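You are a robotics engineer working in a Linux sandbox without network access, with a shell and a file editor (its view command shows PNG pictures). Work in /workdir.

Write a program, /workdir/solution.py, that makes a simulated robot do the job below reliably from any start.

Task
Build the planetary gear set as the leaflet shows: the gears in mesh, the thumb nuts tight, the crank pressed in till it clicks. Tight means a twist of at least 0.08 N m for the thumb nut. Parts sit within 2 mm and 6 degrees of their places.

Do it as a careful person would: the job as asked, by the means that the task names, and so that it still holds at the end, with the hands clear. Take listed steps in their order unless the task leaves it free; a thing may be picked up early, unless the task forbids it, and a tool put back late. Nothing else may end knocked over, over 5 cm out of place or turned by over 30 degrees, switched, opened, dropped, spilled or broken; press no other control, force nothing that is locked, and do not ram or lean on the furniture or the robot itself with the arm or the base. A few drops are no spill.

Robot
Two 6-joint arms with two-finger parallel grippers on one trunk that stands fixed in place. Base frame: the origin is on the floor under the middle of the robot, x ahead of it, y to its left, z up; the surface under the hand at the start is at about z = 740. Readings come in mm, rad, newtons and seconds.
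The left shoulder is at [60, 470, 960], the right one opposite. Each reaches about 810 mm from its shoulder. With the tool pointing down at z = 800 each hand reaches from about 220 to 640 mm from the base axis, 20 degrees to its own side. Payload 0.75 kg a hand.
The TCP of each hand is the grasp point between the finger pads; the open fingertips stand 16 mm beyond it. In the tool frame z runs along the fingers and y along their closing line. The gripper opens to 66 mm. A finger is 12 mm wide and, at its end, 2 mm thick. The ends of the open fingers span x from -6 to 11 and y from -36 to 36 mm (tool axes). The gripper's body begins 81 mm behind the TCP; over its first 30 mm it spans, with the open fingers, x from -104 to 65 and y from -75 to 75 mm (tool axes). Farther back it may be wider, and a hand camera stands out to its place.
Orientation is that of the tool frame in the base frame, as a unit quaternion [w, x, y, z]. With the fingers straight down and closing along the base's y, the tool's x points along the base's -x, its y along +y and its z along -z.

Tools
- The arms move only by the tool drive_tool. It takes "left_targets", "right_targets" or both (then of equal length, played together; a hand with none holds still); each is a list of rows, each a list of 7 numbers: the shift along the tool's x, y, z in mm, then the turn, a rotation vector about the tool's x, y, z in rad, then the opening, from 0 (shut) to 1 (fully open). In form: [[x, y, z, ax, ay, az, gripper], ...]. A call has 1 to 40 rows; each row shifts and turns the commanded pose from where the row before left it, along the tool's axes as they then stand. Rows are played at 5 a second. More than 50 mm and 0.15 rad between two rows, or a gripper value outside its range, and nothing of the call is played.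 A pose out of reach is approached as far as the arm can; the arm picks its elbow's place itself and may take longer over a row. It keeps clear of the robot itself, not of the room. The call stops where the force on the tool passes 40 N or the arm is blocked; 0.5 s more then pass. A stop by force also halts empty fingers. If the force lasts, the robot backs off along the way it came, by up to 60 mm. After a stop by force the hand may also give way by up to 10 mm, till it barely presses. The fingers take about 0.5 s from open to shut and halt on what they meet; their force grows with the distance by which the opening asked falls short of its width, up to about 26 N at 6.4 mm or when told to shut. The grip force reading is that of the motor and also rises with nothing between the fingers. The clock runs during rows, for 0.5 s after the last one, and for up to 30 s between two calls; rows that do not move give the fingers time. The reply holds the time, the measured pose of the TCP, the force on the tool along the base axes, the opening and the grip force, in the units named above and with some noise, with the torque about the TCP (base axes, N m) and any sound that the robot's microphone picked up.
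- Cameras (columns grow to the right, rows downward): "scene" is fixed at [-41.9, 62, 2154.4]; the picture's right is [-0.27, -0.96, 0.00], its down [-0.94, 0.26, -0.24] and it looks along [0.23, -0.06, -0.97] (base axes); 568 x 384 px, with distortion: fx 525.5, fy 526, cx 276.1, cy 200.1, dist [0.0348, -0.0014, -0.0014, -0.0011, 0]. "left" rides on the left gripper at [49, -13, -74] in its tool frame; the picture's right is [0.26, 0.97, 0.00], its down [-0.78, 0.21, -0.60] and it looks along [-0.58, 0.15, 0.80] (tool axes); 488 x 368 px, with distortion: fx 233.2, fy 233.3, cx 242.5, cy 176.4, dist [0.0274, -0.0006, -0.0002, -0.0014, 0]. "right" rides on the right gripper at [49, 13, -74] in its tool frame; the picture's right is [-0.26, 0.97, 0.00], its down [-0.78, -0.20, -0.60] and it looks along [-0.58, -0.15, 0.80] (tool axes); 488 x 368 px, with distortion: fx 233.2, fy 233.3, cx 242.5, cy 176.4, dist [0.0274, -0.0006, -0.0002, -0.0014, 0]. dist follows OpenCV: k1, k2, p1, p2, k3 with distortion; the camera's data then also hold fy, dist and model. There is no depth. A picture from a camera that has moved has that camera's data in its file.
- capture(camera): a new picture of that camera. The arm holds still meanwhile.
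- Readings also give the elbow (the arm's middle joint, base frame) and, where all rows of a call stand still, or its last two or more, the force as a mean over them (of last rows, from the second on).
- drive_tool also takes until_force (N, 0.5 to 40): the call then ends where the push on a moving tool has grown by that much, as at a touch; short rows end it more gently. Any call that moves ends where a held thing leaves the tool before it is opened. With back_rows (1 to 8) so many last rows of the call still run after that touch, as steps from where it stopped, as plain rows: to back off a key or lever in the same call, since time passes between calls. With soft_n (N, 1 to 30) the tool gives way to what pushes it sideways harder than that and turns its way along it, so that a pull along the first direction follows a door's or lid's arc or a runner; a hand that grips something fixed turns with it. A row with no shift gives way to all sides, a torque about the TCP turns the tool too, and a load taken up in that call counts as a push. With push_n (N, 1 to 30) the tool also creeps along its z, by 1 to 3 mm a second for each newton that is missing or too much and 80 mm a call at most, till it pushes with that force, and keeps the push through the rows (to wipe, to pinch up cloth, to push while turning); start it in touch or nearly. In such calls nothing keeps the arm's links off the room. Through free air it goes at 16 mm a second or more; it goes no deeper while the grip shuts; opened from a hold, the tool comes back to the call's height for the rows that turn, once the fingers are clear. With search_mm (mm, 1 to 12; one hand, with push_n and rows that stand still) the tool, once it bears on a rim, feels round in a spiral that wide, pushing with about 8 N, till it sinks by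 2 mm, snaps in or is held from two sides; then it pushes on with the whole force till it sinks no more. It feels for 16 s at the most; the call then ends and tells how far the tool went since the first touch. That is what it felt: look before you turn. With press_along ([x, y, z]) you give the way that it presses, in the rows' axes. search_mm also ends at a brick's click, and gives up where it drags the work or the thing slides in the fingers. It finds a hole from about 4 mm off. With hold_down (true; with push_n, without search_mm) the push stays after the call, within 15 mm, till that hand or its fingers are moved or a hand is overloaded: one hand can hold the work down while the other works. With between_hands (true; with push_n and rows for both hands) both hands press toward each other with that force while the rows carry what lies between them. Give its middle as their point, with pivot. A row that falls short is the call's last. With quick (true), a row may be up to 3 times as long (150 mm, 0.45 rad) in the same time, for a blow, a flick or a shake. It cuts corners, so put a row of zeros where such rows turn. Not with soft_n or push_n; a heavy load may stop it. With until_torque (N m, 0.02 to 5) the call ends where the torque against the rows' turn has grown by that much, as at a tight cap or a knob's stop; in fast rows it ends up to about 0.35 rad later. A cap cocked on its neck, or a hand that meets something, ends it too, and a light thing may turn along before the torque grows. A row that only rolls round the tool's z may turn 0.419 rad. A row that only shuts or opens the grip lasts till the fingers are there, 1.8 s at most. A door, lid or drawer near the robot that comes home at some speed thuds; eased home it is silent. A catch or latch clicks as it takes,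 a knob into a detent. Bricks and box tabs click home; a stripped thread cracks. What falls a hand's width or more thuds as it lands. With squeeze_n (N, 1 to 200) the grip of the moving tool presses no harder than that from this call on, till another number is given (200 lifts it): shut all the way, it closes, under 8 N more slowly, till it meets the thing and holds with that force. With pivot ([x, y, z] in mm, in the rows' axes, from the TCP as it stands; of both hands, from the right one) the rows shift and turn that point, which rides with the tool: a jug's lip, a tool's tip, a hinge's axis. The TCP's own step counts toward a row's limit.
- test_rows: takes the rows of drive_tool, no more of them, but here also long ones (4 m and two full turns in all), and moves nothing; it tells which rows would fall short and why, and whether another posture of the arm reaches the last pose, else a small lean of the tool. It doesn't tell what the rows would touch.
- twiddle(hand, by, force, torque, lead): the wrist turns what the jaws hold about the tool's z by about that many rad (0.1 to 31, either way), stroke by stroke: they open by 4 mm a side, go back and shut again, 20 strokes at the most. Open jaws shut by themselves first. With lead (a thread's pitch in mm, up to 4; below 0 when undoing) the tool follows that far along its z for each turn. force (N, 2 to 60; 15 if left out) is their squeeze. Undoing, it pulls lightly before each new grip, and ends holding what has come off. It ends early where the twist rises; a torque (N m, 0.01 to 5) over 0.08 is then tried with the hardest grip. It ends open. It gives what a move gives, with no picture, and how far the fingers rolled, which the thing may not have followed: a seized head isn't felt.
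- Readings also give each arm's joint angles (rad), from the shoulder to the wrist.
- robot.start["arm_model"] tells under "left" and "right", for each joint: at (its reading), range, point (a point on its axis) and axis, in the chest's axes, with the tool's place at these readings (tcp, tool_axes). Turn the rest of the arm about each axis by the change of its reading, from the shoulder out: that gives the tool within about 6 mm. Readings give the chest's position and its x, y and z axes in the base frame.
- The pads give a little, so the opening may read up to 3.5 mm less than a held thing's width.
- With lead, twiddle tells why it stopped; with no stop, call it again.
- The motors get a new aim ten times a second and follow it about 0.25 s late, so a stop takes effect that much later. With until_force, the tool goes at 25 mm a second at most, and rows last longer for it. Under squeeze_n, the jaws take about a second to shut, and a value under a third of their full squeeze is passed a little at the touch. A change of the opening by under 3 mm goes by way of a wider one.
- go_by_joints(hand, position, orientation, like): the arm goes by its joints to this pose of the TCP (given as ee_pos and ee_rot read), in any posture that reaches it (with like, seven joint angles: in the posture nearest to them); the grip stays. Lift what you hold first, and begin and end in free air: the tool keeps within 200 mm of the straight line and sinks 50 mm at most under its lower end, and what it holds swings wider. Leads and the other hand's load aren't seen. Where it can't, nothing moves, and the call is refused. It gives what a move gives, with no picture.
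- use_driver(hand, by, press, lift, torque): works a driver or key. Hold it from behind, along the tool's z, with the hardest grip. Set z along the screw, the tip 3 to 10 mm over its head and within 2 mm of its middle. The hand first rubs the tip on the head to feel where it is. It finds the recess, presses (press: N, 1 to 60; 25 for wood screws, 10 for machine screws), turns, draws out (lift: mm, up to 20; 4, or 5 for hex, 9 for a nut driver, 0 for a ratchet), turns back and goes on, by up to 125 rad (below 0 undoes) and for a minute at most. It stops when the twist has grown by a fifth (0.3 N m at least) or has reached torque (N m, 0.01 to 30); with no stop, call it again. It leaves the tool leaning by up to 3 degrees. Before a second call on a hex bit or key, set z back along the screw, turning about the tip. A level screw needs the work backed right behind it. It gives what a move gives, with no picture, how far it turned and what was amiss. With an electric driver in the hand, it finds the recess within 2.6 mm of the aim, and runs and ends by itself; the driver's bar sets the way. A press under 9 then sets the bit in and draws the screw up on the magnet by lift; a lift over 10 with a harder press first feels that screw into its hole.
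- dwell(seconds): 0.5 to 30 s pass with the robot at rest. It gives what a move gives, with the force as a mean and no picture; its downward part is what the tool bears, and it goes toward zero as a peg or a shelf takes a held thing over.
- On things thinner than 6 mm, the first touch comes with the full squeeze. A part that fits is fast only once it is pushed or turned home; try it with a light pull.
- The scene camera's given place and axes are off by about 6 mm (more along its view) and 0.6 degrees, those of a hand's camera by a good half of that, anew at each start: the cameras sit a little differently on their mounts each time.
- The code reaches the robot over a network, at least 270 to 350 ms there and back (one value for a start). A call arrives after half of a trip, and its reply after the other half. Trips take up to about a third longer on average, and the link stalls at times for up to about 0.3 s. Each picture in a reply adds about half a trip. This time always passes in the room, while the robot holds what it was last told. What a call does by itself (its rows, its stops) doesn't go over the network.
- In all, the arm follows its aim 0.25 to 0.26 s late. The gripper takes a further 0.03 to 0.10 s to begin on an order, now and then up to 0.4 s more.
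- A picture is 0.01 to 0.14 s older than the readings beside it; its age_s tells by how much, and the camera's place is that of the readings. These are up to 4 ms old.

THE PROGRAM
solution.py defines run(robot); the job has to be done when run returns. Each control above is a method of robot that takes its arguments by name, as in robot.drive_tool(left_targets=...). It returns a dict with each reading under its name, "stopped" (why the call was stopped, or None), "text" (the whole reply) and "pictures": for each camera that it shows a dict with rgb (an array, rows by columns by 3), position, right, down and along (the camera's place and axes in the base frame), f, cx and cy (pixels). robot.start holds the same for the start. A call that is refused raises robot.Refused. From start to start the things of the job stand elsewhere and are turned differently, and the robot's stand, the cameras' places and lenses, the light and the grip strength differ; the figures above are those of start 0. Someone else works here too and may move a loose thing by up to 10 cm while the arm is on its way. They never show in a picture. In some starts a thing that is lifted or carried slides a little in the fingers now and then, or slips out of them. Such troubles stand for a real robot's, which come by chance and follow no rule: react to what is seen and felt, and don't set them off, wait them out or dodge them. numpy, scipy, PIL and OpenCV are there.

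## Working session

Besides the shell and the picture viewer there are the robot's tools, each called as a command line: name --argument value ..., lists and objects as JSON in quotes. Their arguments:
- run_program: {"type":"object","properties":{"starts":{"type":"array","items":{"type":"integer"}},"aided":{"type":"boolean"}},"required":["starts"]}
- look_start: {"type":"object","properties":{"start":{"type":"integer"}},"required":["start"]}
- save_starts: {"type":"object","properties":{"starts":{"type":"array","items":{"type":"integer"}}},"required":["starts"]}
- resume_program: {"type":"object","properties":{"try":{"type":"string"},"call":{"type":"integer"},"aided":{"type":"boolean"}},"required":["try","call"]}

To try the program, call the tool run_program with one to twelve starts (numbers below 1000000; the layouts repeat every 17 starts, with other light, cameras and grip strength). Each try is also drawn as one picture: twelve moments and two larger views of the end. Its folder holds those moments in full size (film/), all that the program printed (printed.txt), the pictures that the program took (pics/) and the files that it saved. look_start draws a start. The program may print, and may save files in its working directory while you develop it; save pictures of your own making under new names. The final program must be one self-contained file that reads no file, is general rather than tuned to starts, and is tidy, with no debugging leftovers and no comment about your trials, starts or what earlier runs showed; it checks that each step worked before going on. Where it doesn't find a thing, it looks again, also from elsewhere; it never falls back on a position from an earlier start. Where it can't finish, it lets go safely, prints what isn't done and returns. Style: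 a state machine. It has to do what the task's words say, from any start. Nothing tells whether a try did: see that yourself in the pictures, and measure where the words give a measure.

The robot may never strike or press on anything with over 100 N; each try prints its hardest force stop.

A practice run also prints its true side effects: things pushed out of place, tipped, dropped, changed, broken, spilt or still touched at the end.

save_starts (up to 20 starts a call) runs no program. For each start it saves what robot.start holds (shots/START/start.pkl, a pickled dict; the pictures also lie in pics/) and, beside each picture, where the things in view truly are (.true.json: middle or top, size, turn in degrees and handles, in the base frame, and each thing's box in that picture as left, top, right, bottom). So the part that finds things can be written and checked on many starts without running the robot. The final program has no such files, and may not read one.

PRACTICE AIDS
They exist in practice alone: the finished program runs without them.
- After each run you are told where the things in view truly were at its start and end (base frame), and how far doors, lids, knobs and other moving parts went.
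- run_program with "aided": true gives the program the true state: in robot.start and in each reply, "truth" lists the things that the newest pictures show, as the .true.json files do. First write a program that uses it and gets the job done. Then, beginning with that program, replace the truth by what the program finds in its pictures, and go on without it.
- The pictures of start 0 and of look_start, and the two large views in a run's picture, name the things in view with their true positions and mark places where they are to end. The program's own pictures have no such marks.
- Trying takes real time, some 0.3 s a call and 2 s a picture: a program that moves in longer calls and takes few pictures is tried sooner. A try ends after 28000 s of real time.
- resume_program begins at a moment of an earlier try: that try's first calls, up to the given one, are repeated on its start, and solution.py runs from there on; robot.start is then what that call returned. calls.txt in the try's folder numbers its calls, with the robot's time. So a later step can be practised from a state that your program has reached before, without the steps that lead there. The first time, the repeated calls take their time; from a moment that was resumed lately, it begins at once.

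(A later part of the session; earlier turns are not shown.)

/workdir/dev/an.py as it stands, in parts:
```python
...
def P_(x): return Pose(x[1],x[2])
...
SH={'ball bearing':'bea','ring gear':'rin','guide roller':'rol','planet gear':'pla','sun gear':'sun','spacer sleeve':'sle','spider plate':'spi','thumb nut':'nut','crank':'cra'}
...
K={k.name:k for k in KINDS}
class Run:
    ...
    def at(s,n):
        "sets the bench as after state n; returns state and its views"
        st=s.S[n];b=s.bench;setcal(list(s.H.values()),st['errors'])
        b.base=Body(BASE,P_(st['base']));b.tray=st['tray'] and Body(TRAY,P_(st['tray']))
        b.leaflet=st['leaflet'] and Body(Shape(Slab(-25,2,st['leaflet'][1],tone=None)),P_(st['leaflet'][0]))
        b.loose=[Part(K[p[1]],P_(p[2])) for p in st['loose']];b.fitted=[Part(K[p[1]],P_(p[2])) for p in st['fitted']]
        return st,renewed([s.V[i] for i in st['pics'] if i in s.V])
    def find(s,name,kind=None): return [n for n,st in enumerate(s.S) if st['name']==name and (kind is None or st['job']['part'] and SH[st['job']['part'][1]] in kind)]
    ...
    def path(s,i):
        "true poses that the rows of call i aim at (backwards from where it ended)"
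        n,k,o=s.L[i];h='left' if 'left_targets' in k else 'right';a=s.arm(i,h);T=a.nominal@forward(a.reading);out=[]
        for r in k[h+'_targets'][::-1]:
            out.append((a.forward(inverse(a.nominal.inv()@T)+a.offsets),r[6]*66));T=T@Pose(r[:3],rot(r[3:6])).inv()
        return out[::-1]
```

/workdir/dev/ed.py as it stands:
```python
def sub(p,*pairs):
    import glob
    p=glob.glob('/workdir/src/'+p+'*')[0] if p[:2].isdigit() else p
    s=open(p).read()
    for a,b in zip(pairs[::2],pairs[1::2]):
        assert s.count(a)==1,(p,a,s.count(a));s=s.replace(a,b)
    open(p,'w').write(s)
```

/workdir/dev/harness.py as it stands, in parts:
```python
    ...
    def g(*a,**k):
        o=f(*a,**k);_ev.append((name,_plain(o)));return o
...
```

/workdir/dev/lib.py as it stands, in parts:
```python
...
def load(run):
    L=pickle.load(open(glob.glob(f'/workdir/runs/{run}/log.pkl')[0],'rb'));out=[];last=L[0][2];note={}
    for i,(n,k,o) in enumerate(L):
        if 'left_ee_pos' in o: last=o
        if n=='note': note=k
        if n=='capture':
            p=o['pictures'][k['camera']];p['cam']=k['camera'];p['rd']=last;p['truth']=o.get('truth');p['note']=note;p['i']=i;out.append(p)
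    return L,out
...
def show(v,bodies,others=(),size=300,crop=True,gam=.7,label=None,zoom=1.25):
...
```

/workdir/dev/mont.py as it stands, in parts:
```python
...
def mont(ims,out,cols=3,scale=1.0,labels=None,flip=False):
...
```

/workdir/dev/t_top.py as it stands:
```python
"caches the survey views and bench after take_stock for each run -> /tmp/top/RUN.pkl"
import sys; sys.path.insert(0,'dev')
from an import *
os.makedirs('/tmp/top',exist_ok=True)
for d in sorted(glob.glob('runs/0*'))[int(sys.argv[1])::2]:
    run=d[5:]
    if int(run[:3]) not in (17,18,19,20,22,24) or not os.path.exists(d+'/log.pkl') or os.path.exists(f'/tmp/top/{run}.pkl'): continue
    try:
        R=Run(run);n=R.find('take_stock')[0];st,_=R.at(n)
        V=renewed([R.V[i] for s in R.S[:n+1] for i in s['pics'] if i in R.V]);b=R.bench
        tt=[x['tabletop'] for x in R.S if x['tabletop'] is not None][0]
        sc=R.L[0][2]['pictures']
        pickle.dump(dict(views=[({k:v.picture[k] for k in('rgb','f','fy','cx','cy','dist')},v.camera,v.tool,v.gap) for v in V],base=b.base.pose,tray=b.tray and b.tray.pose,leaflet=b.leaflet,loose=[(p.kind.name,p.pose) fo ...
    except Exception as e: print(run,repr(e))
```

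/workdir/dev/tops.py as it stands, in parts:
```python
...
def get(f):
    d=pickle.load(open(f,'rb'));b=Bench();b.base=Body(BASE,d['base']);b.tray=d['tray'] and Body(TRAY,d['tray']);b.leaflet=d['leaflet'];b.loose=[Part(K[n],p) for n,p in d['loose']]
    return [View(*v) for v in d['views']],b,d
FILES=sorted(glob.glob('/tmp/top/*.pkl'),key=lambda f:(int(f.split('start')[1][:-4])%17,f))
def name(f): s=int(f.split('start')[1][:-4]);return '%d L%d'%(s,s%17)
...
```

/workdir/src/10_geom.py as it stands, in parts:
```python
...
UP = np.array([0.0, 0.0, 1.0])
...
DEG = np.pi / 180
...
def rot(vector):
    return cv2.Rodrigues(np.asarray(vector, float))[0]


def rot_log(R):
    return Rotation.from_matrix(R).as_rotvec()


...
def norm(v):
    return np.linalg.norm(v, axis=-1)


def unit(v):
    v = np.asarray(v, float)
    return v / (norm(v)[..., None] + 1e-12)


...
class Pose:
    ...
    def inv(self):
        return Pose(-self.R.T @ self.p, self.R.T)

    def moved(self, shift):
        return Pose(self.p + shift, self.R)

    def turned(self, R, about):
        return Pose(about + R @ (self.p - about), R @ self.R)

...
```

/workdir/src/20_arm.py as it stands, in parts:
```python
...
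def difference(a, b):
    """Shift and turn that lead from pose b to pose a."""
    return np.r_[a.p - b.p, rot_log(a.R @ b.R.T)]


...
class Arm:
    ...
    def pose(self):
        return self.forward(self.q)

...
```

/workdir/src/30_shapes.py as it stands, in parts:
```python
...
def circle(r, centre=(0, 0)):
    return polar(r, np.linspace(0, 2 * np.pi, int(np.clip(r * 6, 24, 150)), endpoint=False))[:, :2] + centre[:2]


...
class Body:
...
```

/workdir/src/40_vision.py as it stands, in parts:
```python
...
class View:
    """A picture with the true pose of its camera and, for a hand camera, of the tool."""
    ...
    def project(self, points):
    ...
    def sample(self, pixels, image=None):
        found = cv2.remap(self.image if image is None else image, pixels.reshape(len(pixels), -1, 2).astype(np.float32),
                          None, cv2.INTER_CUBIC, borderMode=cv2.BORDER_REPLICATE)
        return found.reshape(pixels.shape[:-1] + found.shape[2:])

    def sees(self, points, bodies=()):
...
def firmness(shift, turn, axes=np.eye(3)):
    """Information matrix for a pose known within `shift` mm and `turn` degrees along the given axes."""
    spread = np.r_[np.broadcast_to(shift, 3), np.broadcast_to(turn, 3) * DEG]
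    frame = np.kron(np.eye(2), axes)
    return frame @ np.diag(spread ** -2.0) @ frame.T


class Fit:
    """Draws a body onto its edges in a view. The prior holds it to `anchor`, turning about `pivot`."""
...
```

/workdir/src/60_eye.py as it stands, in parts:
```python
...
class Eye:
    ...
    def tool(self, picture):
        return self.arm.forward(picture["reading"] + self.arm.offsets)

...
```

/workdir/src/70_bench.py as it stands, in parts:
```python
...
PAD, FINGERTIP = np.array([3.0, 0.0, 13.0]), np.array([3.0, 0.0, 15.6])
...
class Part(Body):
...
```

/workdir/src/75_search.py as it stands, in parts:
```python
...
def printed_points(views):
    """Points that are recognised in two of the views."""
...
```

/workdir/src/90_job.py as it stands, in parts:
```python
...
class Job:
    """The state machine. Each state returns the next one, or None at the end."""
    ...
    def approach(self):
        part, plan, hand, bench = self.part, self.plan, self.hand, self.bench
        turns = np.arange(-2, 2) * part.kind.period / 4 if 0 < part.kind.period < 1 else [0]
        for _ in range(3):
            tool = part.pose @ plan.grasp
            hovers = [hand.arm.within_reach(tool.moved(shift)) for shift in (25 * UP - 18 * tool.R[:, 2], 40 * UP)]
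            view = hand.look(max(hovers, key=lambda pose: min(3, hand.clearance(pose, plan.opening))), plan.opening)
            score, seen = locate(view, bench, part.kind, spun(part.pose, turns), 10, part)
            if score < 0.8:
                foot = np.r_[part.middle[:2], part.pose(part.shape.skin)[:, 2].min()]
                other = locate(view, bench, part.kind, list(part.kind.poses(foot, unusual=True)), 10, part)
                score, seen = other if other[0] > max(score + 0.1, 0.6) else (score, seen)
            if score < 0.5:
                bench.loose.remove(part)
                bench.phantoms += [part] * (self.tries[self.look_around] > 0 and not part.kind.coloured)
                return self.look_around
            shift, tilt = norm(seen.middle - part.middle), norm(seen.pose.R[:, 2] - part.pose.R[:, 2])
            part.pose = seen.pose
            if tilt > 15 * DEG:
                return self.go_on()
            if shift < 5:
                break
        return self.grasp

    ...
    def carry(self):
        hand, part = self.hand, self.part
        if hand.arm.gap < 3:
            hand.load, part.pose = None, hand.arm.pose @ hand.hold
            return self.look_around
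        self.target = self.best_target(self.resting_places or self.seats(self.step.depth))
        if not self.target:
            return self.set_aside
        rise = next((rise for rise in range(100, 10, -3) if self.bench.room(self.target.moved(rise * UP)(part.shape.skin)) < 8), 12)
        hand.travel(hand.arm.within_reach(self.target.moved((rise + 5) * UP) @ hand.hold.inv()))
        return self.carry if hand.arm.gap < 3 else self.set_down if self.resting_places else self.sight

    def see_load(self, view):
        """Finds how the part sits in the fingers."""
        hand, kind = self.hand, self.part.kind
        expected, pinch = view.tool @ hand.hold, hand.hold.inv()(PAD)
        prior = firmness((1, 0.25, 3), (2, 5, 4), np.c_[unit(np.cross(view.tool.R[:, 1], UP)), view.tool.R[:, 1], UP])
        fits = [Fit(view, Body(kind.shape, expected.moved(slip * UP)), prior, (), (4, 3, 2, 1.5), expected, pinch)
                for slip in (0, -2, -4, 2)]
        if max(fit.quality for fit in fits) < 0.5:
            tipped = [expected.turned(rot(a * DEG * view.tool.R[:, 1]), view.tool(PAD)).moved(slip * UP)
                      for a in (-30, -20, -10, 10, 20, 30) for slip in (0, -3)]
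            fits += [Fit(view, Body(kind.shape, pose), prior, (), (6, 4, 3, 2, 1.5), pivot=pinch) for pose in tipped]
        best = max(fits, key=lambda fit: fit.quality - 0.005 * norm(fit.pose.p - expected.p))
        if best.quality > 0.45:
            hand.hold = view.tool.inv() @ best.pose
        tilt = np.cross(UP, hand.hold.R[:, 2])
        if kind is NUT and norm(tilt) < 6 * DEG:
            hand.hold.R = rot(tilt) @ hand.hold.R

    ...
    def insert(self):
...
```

View /tmp/m.png

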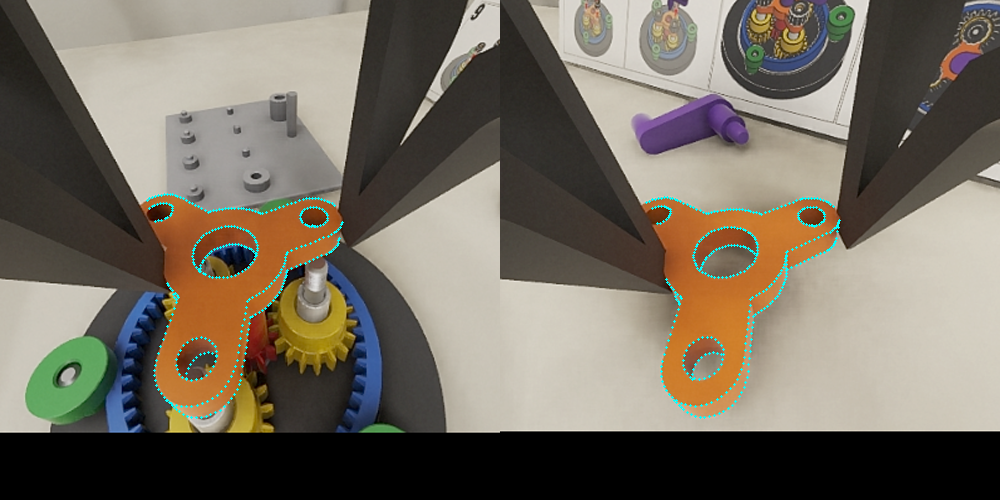

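```bash
cd /workdir && cat > dev/t_loads2.py <<'E'
"collects all sight/set_down pictures with the hold before them -> /tmp/ld/RUN.pkl"
import sys; sys.path.insert(0,'dev')
from an import *
os.makedirs('/tmp/ld',exist_ok=True)
for d in sorted(glob.glob('runs/0*'))[int(sys.argv[1])::2]:
    run=d[5:]
    if int(run[:3])<18 or int(run[:3]) in (21,23) or not os.path.exists(d+'/log.pkl') or os.path.exists(f'/tmp/ld/{run}.pkl'): continue
    R=Run(run);D=[]
    for n in R.find('sight')+R.find('set_down'):
        st,V=R.at(n)
        if not V: continue
        v=V[0];nx=R.S[n+1];g=lambda k:[e[1] for e in nx['ev'] if e[0]==k]
        D.append((run,n,st['name'],st['job']['part'][1],({k:v.picture[k] for k in('rgb','f','fy','cx','cy','dist')},v.camera,v.tool,v.gap),P_(R.S[n-1]['hold']),P_(st['hold']),(len(g('lower')),len(g('rock')))))
    pickle.dump(D,open(f'/tmp/ld/{run}.pkl','wb'))
E
export OMP_NUM_THREADS=1; (python dev/t_loads2.py 0 & python dev/t_loads2.py 1; wait); (sed -i 's/(17,18,19,20,22,24)/(17,18,19,20,22,24,27,28,29,30,31)/' dev/t_top.py; python dev/t_top.py 0 & python dev/t_top.py 1; wait)
cat > /tmp/t.py <<'E'
import sys; sys.path.insert(0,'dev')
from an import *
out=[]
for f in sorted(glob.glob('/tmp/ld/*.pkl'))[int(sys.argv[1])::2]:
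  for run,n,state,kn,v,h0,h1,ins in pickle.load(open(f,'rb')):
    view=View(*v);kind=K[kn];expected,pinch=view.tool@h0,h0.inv()(PAD)
    ax=np.c_[unit(np.cross(view.tool.R[:, 1], UP)), view.tool.R[:, 1], UP]
    prior = firmness((1, 0.25, 3), (2, 5, 4), ax)
    fits = [Fit(view, Body(kind.shape, expected.moved(slip * UP)), prior, (), (4, 3, 2, 1.5), expected, pinch) for slip in (0, -2, -4, 2)]
    key=lambda fit: fit.quality - 0.005 * norm(fit.pose.p - expected.p)
    a=max(fits,key=key);b=a
    if a.quality<.7:
        P=[expected.turned(rot(t*DEG),view.tool(PAD)).moved(s) for t in [*(x*ax[:,1] for x in (-30,-20,-10,10,20,30)),*(x*UP for x in (-16,-8,0,8,16))] for s in (0*UP,-3*UP,3*ax[:,0],-3*ax[:,0])]
        b=max([Fit(view, Body(kind.shape, pose), prior, (), (6, 4, 3, 2, 1.5), pivot=pinch) for pose in P],key=key)
    d=difference(b.pose@Pose(pinch),a.pose@Pose(pinch))
    out.append((run,n,state,SH[kn],a.quality,b.quality,d[:3]@ax,d[3:]@ax/DEG,ins))
pickle.dump(out,open('/tmp/lo%s.pkl'%sys.argv[1],'wb'))
E
(python /tmp/t.py 0 & python /tmp/t.py 1; wait); python - <<'E'
import pickle,numpy as np
np.set_printoptions(precision=2,suppress=True,linewidth=200)
o=pickle.load(open('/tmp/lo0.pkl','rb'))+pickle.load(open('/tmp/lo1.pkl','rb'))
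for k in sorted({x[3] for x in o}):
    q=[x[4] for x in o if x[3]==k and x[2]=='sight'];print(k,len(q),np.percentile(q,[0,3,10,25,50,90]))
for x in sorted(o,key=lambda x:x[3]):
    if x[5]>x[4]+.07: print(x[0][9:],x[1],x[2][:3],x[3],'%.2f %.2f'%x[4:6],x[6].round(1),x[7].round(),x[8])
E
```

```text
bea 191 [0.53 0.63 0.79 0.86 0.92 0.97]
cra 41 [0.63 0.68 0.73 0.77 0.83 0.88]
nut 139 [0.47 0.64 0.68 0.72 0.78 0.86]
pla 138 [0.58 0.66 0.72 0.77 0.81 0.86]
rin 58 [0.19 0.36 0.51 0.55 0.62 0.75]
rol 144 [0.55 0.6  0.67 0.72 0.78 0.86]
sle 134 [0.5  0.56 0.63 0.72 0.79 0.89]
spi 46 [0.34 0.4  0.42 0.85 0.9  0.94]
sun 46 [0.47 0.51 0.57 0.61 0.66 0.77]
110 206 sig nut 0.67 0.75 [ 0.1 -0.  -0.2] [-0. -0.  0.] (1, 0)
64 191 sig nut 0.69 0.78 [ 1.2  0.9 -1.7] [  0.   0. -30.] (1, 0)
71 105 sig pla 0.58 0.80 [-1.1  0.3  1. ] [-0. -3. -5.] (1, 0)
110 108 sig pla 0.58 0.85 [-1.1  0.3  1.3] [-1. -2. 10.] (1, 2)
71 44 sig rin 0.43 0.66 [ 0.3 -0.2 -0.7] [ 3. -1. -3.] (1, 3)
71 47 sig rin 0.43 0.65 [-0.7 -0.3 -3.4] [ 2. -7. -5.] (3, 8)
110 46 sig rin 0.54 0.73 [ 0.9 -0.2 -2. ] [-1. -1.  0.] (0, 0)
114 52 sig rin 0.20 0.60 [-1.8 -0.1 -3.8] [-0. -0.  6.] (1, 2)
114 55 sig rin 0.19 0.61 [ 3.8 -0.1 -6.9] [-1. -1. -2.] (1, 3)
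115 52 sig rin 0.52 0.64 [-0.1  0.1  0.2] [ 1. -0.  0.] (1, 0)
43 139 sig sle 0.68 0.77 [ 1.7  0.3 -1. ] [ -1.   0. -18.] (1, 0)
33 168 sig sle 0.66 0.74 [-2.4 -0.4  2.5] [  1.  -2. -24.] (1, 0)
67 169 sig spi 0.34 0.85 [1.2 0.1 0.7] [  0.   1. -10.] (1, 1)
110 153 sig spi 0.42 0.93 [ 2.1  0.1 -0.5] [ 0. -0.  9.] (1, 2)
110 156 sig spi 0.41 0.93 [1.8 0.2 0. ] [ 0. -0. 10.] (4, 9)
110 159 sig spi 0.40 0.93 [ 2.9  0.2 -0.4] [ 1. -0. 14.] (7, 16)
110 163 set spi 0.39 0.97 [ 2.1  0.2 -0.4] [ 0. -0. 10.] (0, 0)
57 161 sig spi 0.43 0.92 [ 1.1  0.1 -0.3] [ 0. -0.  5.] (1, 0)
113 147 sig spi 0.41 0.94 [-1.4  0.1 -0.3] [ 0. -0. -9.] (1, 0)
66 115 set sun 0.30 0.51 [-4.5  0.3 -1.5] [-1. -3.  0.] (0, 0)
70 130 sig sun 0.54 0.73 [-0.3 -0.1  0. ] [-0.  1.  9.] (1, 1)
```

```bash
cd /workdir && cat > /tmp/e.py <<'E'
import sys; sys.path.insert(0,'dev')
from ed import sub
sub('90','''        prior = firmness((1, 0.25, 3), (2, 5, 4), np.c_[unit(np.cross(view.tool.R[:, 1], UP)), view.tool.R[:, 1], UP])
        fits = [Fit(view, Body(kind.shape, expected.moved(slip * UP)), prior, (), (4, 3, 2, 1.5), expected, pinch)
                for slip in (0, -2, -4, 2)]
        if max(fit.quality for fit in fits) < 0.5:
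            tipped = [expected.turned(rot(a * DEG * view.tool.R[:, 1]), view.tool(PAD)).moved(slip * UP)
                      for a in (-30, -20, -10, 10, 20, 30) for slip in (0, -3)]
            fits += [Fit(view, Body(kind.shape, pose), prior, (), (6, 4, 3, 2, 1.5), pivot=pinch) for pose in tipped]
        best = max(fits, key=lambda fit: fit.quality - 0.005 * norm(fit.pose.p - expected.p))
''','''        axes = np.c_[unit(np.cross(view.tool.R[:, 1], UP)), view.tool.R[:, 1], UP]

        def match(poses, windows, anchor=None):
            prior = firmness((1, 0.25, 3), (2, 5, 4), axes)
            fits = [Fit(view, Body(kind.shape, pose), prior, (), windows, anchor, pinch) for pose in poses]
            return max(fits, key=lambda fit: fit.quality - 0.005 * norm(fit.pose.p - expected.p))

        best = match([expected.moved(slip * UP) for slip in (0, -2, -4, 2)], (4, 3, 2, 1.5), expected)
        if best.quality < 0.62:
            turns = [(0, a, 0) for a in range(-30, 31, 10)] + [(0, 0, a) for a in (-16, -8, 8, 16)]
            slid = match([expected.turned(rot(axes @ turn * DEG), view.tool(PAD)).moved(axes @ slip)
                          for turn in turns for slip in [(0, 0, 0), (0, 0, -3), (3, 0, 0), (-3, 0, 0)]], (6, 4, 3, 2, 1.5))
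            best = slid if slid.quality > best.quality + 0.07 else best
''','''            shift, tilt = norm(seen.middle - part.middle), norm(seen.pose.R[:, 2] - part.pose.R[:, 2])
            part.pose = seen.pose
            if tilt > 15 * DEG:
''','''            shift, turn = norm(seen.middle - part.middle), rot_log(part.pose.R.T @ seen.pose.R)
            part.pose = seen.pose
            if norm(turn[:2]) > 15 * DEG or abs(turn[2]) > 25 * DEG:
''')
E
python /tmp/e.py; cat > /tmp/t.py <<'E'
import sys; sys.path.insert(0,'dev')
from an import *
from types import SimpleNamespace as NS
ims=[]
for f in sorted(glob.glob('/tmp/ld/*.pkl')):
  for run,n,state,kn,v,h0,h1,ins in pickle.load(open(f,'rb')):
    view=View(*v);kind=K[kn];j=NS(hand=NS(hold=h0),part=NS(kind=kind));Job.see_load(j,view);h=j.hand.hold
    d=view.tool.R@(h(kind.shape.middle)-h1(kind.shape.middle))
    if norm(d)>.15 or norm(difference(h,h1)[3:])>1*DEG:
        print(run,n,SH[kn],d,(view.tool@h).R[:2,2]/DEG,ins)
        ims+=[show(view,[Part(kind,view.tool@x)],size=300,zoom=1.1,label='%s %d %s'%(run[9:],n,l)) for x,l in((h1,'old'),(h,'new'))]
mont(ims,'/tmp/m.png',6)
E
OMP_NUM_THREADS=1 python /tmp/t.py
```

```text
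018_start38 197 nut [0.07 0.15 0.  ] [0.42 0.11] (1, 0)
018_start41 189 nut [0.18 0.05 0.  ] [ 0.05 -0.06] (1, 1)
018_start43 173 nut [0.08 0.28 0.01] [-0.12 -0.26] (0, 0)
018_start43 175 nut [-0.13  0.33 -0.01] [-0.32  2.34] (0, 0)
018_start43 177 nut [-0.16  0.42 -0.01] [-1.05  2.55] (0, 0)
018_start43 185 nut [-0.15  0.32  0.01] [0.14 0.01] (0, 0)
018_start43 187 nut [-0.14  0.31 -0.01] [-1.15  2.77] (0, 0)
018_start43 189 nut [-0.15  0.3  -0.01] [-0.86  2.32] (0, 0)
018_start43 197 nut [-0.3   0.14  0.01] [0.26 0.08] (0, 0)
018_start43 180 nut [-0.18  0.36 -0.01] [0.04 3.52] (0, 0)
018_start43 192 nut [-0.06  0.34 -0.  ] [-0.71  2.11] (0, 0)
018_start43 202 nut [-0.2   0.33 -0.01] [-2.    2.08] (0, 0)
018_start44 198 nut [0.08 0.12 0.  ] [-0.12 -0.11] (1, 0)
018_start44 193 nut [ 0.01  0.71 -0.02] [0.05 4.9 ] (0, 0)
018_start48 162 nut [-0.11 -0.06  0.  ] [ 0.04 -0.02] (1, 0)
018_start50 176 nut [ 0.02 -0.19  0.  ] [0.18 0.33] (1, 1)
018_start50 208 nut [ 0.12 -0.04  0.  ] [-0.15  0.08] (1, 0)
022_start66 115 sun [-2.93 -4.35 -2.55] [28.42 49.42] (0, 0)
022_start70 130 sun [-0.42  0.31  0.02] [0.04 0.1 ] (1, 1)
024_start71 44 rin [ 2.6  -0.23 -2.09] [-1.03  1.27] (1, 3)
024_start71 47 rin [ 3.57  2.31 -2.79] [-1.44 -2.68] (3, 8)
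024_start71 105 pla [-0.71 -0.52  0.98] [-0.09 -0.02] (1, 0)
027_start110 46 rin [ 0.77 -0.11 -2.93] [5.15 0.13] (0, 0)
027_start110 108 pla [-0.63 -0.63  1.27] [-0.67 -0.35] (1, 2)
027_start110 153 spi [ 0.38  2.05 -0.56] [-0.27 -0.06] (1, 2)
027_start110 156 spi [0.29 1.57 0.04] [0.4  0.59] (4, 9)
027_start110 159 spi [0.36 1.79 0.06] [0.5  0.73] (7, 16)
027_start110 163 spi [1.6 1.3 0.2] [0.82 0.04] (0, 0)
027_start114 52 rin [ 0.31  4.04 -1.13] [0.51 0.58] (1, 2)
027_start114 55 rin [ 0.28  2.5  -3.38] [-0.79 -1.69] (1, 3)
027_start115 52 rin [ 0.1   0.2  -0.62] [0.45 0.63] (1, 0)
```

View /tmp/m.png

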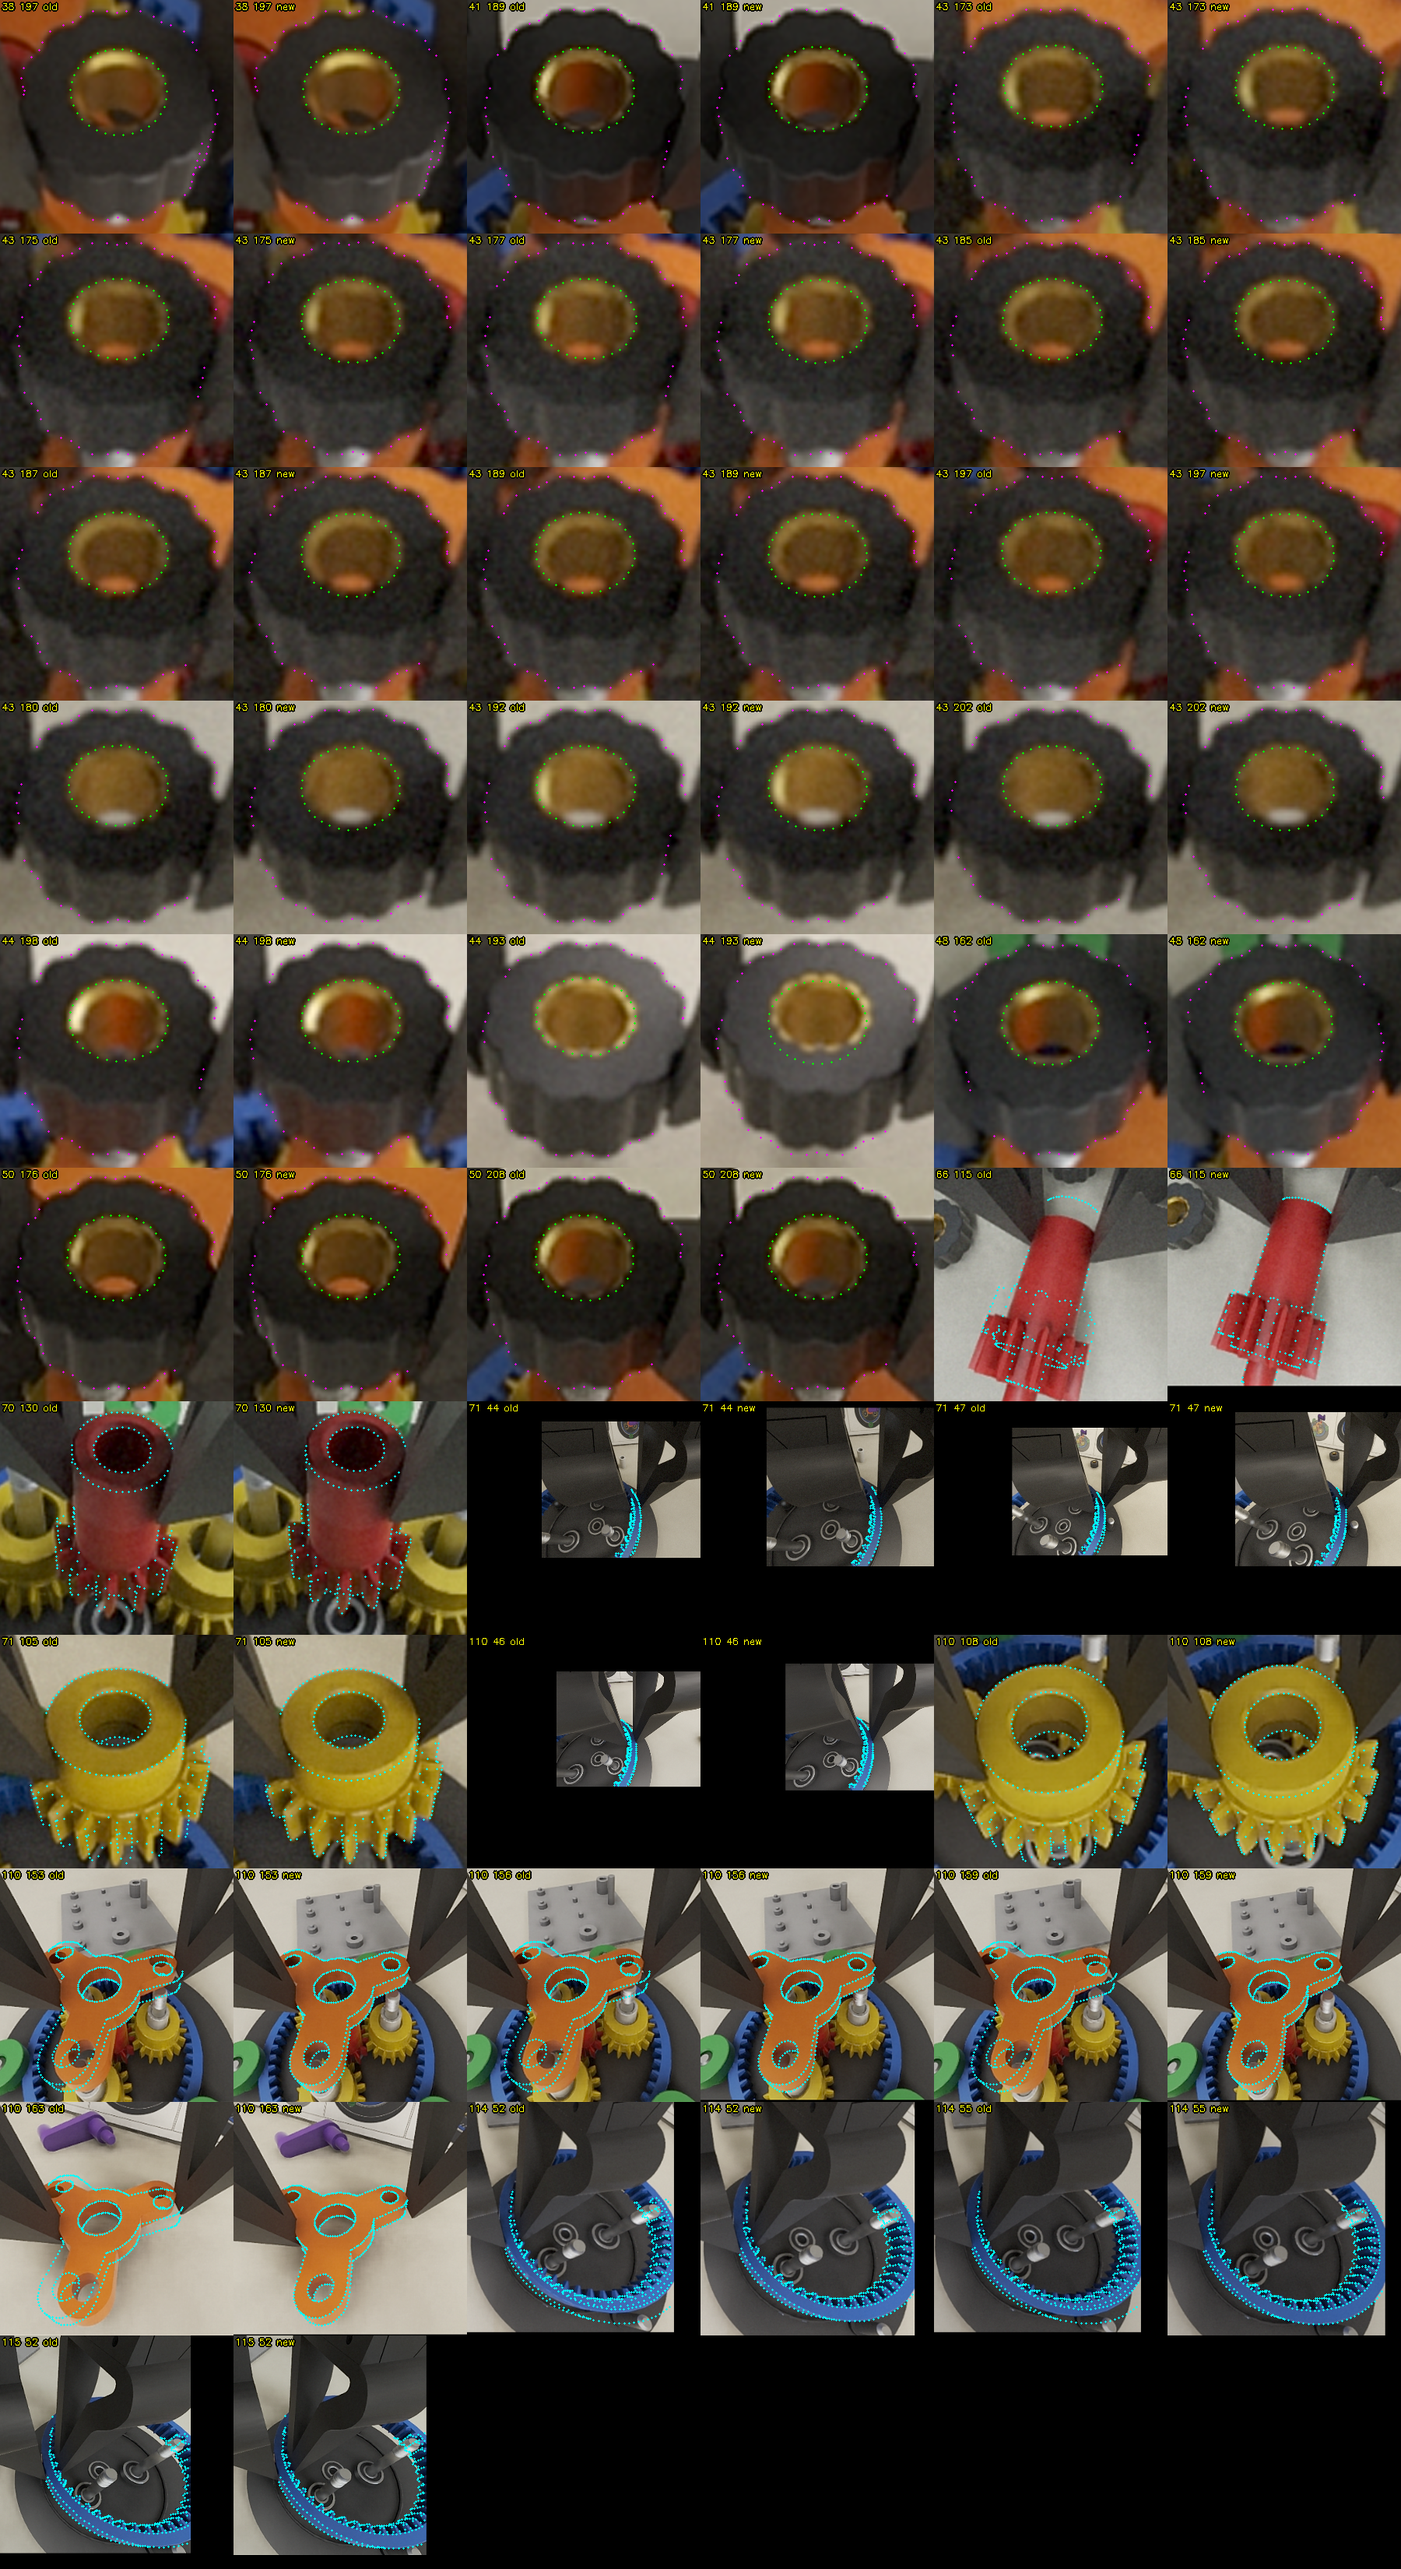

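```bash
cd /workdir && cat > /tmp/t.py <<'E'
import sys; sys.path.insert(0,'dev')
from tops import *
for f in (FILES[int(sys.argv[1])::2]):
    V,b,d=get(f);L=b.leaflet;pts=L.pose.inv()(printed_points(V));pickle.dump(L.pose(pts),open(f[:-4]+'.pts','wb'));pts=pts[(abs(pts[:,2])<3)&(pts[:,1]>29)]
    G=np.stack(np.meshgrid(np.arange(-330,330,2.),np.arange(340,-20,-2.),[0.]),-1)[:,:,0];P=L.pose(G)
    c=np.array([v.sample(v.project(P)) for v in V]);u=np.array([~v.sees(P.reshape(-1,3)).reshape(G.shape[:2]) for v in V])
    im=np.ascontiguousarray(np.clip(np.ma.median(np.ma.array(c,mask=np.stack([u]*3,-1)),0).filled(0),0,255).astype('u1')[...,::-1])
    for p in pts: cv2.circle(im,(int((p[0]+330)/2),int((340-p[1])/2)),1,(0,200,0),-1)
    lp=L.shape.slabs[0].loops[0];cv2.polylines(im,[np.c_[(lp[:,0]+330)/2,(340-lp[:,1])/2].astype('i4')],True,(0,0,255))
    cv2.imwrite(f[:-4]+'_leaf.png',im)
E
export OMP_NUM_THREADS=1; (python /tmp/t.py 0 & python /tmp/t.py 1; wait); python - <<'E'
import sys; sys.path.insert(0,'dev')
from tops import *
F=FILES[::2]+[f for f in FILES if '112' in f]
mont([cv2.imread(f[:-4]+'_leaf.png') for f in F],'/tmp/m.png',5,1,[name(f) for f in F])
E
```

```text
(no output)
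```

View /tmp/m.png

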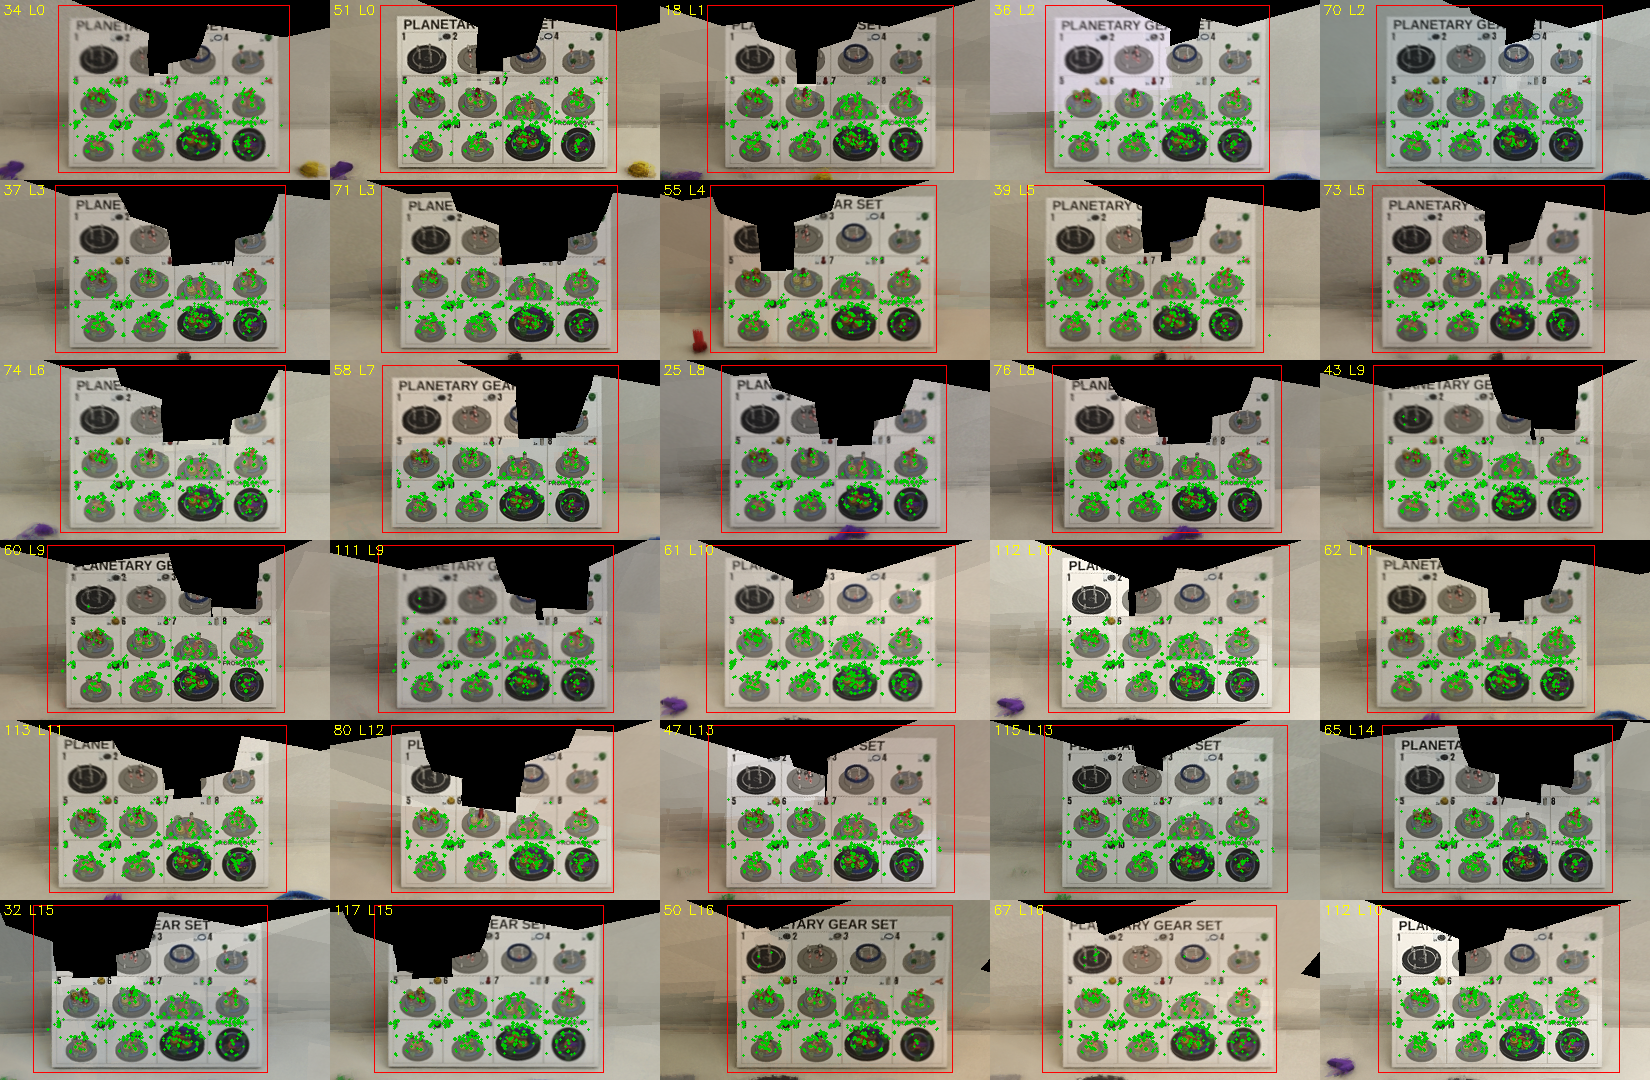

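```bash
cd /workdir && export OMP_NUM_THREADS=1; cat > /tmp/t.py <<'E'
import sys; sys.path.insert(0,'dev')
from tops import *
R=[]
for f in FILES:
    d=pickle.load(open(f,'rb'));L=d['leaflet'];pts=L.pose.inv()(pickle.load(open(f[:-4]+'.pts','rb')));pts=pts[(abs(pts[:,2])<3)&(pts[:,1]>29)]
    R.append([len(pts),*np.percentile(pts[:,0],[1,2,3,97,98,99])])
R=np.array(R);print(R[:,0].min())
for a in 1,2,3: w=R[:,7-a]-R[:,a];print(a,np.percentile(w,[0,10,50,90,100]))
ims=[]
for i in range(0,len(FILES),5):
    f=FILES[i];V,b,d=get(f);L=b.leaflet;c=(R[i,2]+R[i,5])/2
    G=np.stack(np.meshgrid(c+np.arange(-250,250,1.),np.arange(100,-20,-1.),[0.]),-1)[:,:,0];P=L.pose(G)
    cc=np.array([v.sample(v.project(P)) for v in V]);u=np.array([~v.sees(P.reshape(-1,3)).reshape(G.shape[:2]) for v in V])
    im=np.ascontiguousarray(np.clip(np.ma.median(np.ma.array(cc,mask=np.stack([u]*3,-1)),0).filled(0),0,255).astype('u1')[...,::-1])
    for x in 40,460: im[::4,x]=(0,0,255)
    im[100,::4]=(0,0,255);ims.append(im)
mont(ims,'/tmp/m.png',3,1.2)
E
python /tmp/t.py
```

```text
1450.0
1 [353.3  360.39 374.09 379.08 381.68]
2 [331.3  341.13 357.34 370.87 375.17]
3 [319.07 326.78 338.08 352.53 370.47]
```

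View /tmp/m.png

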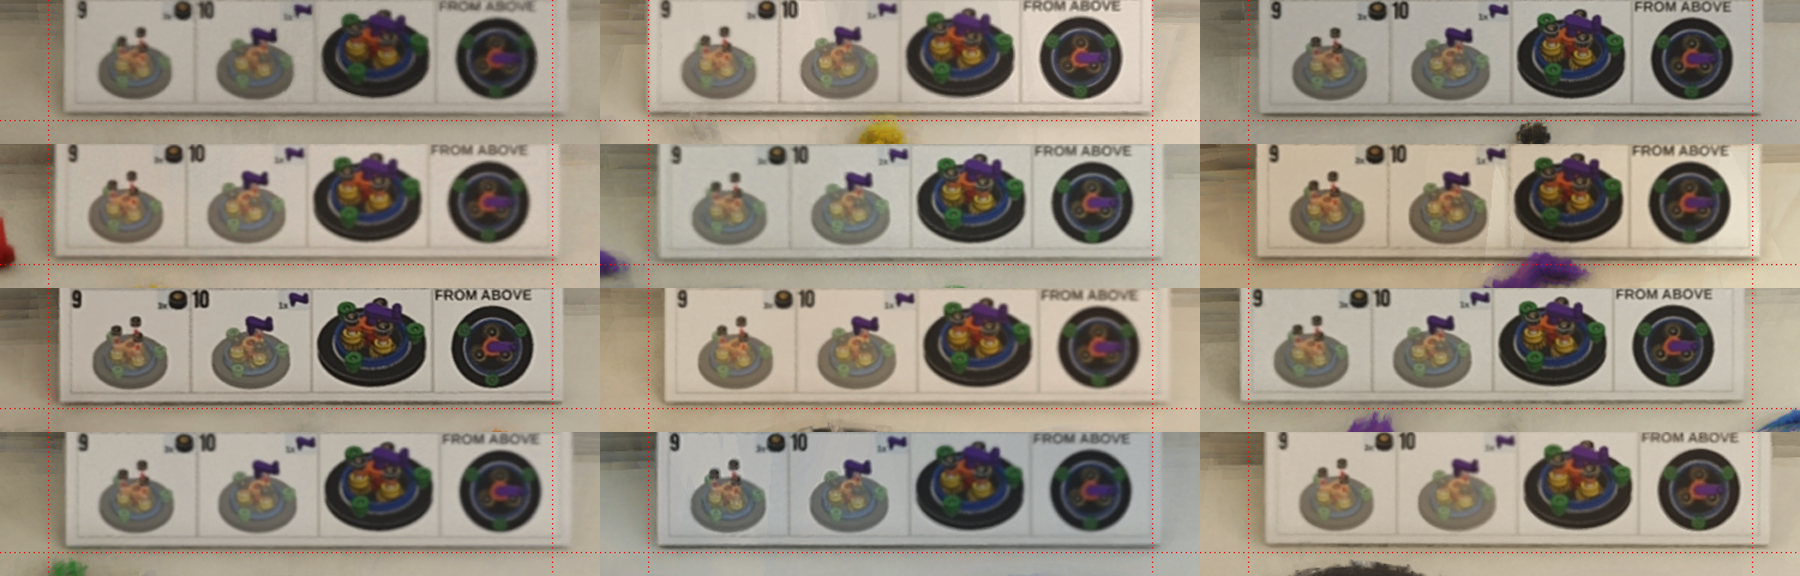

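```bash
cd /workdir && export OMP_NUM_THREADS=1; cat > /tmp/t.py <<'E'
import sys; sys.path.insert(0,'dev')
from tops import *
R=[];ref=None;Q=[.1,.2,.3,.5,.7]
for f in FILES[1:]:
    V,b,d=get(f);L=b.leaflet;pts=L.pose.inv()(pickle.load(open(f[:-4]+'.pts','rb')));pts=pts[(abs(pts[:,2])<3)&(pts[:,1]>29)]
    G=np.stack(np.meshgrid(np.arange(-300,300,1.),np.arange(100,-20,-2.),[0.]),-1)[:,:,0];P=L.pose(G)
    cc=np.array([v.sample(v.project(P)) for v in V]);u=np.array([~v.sees(P.reshape(-1,3)).reshape(G.shape[:2]) for v in V])
    im=np.ascontiguousarray(np.clip(np.ma.median(np.ma.array(cc,mask=np.stack([u]*3,-1)),0).filled(0),0,255).astype('u1')[...,::-1])
    if ref is None:
        g=im[5:42].mean((0,2));e=np.argmax(g[4:100]-g[:96])+2;print('edge',e);ref=im[:46,e+10:e+410]
    left=cv2.matchTemplate(im[:46],ref,cv2.TM_CCOEFF_NORMED).argmax()-10-300
    R.append([*(np.percentile(pts[:,0],Q)-left),*(np.percentile(pts[:,0],100-np.array(Q))-left-420)])
R=np.array(R);print(np.percentile(R,[0,10,50,90,100],axis=0));print(np.percentile((R[:,:5]+R[:,5:])/2,[0,10,50,90,100],axis=0))
E
python /tmp/t.py
```

```text
edge 33
[[ 61.03  65.7   75.21  77.33  82.91  39.21  39.1   37.6   31.04  27.67]
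 [ 64.77  74.91  80.86  83.48  83.93  49.16  45.64  42.5   39.84  39.02]
 [ 77.06  83.39  83.78  84.63  84.95  54.97  51.9   49.72  45.99  42.46]
 [ 84.35  84.82  84.93  86.16  87.43  67.21  55.65  53.35  51.84  46.96]
 [ 84.66  85.49  86.06  92.02 107.24  79.14  71.13  56.96  53.47  51.89]]
[[55.57 58.65 60.17 57.28 55.8 ]
 [59.06 61.99 62.84 61.9  61.85]
 [66.96 66.12 66.03 65.17 64.32]
 [74.63 69.85 68.99 68.69 67.34]
 [80.6  77.26 70.89 69.66 76.85]]
```

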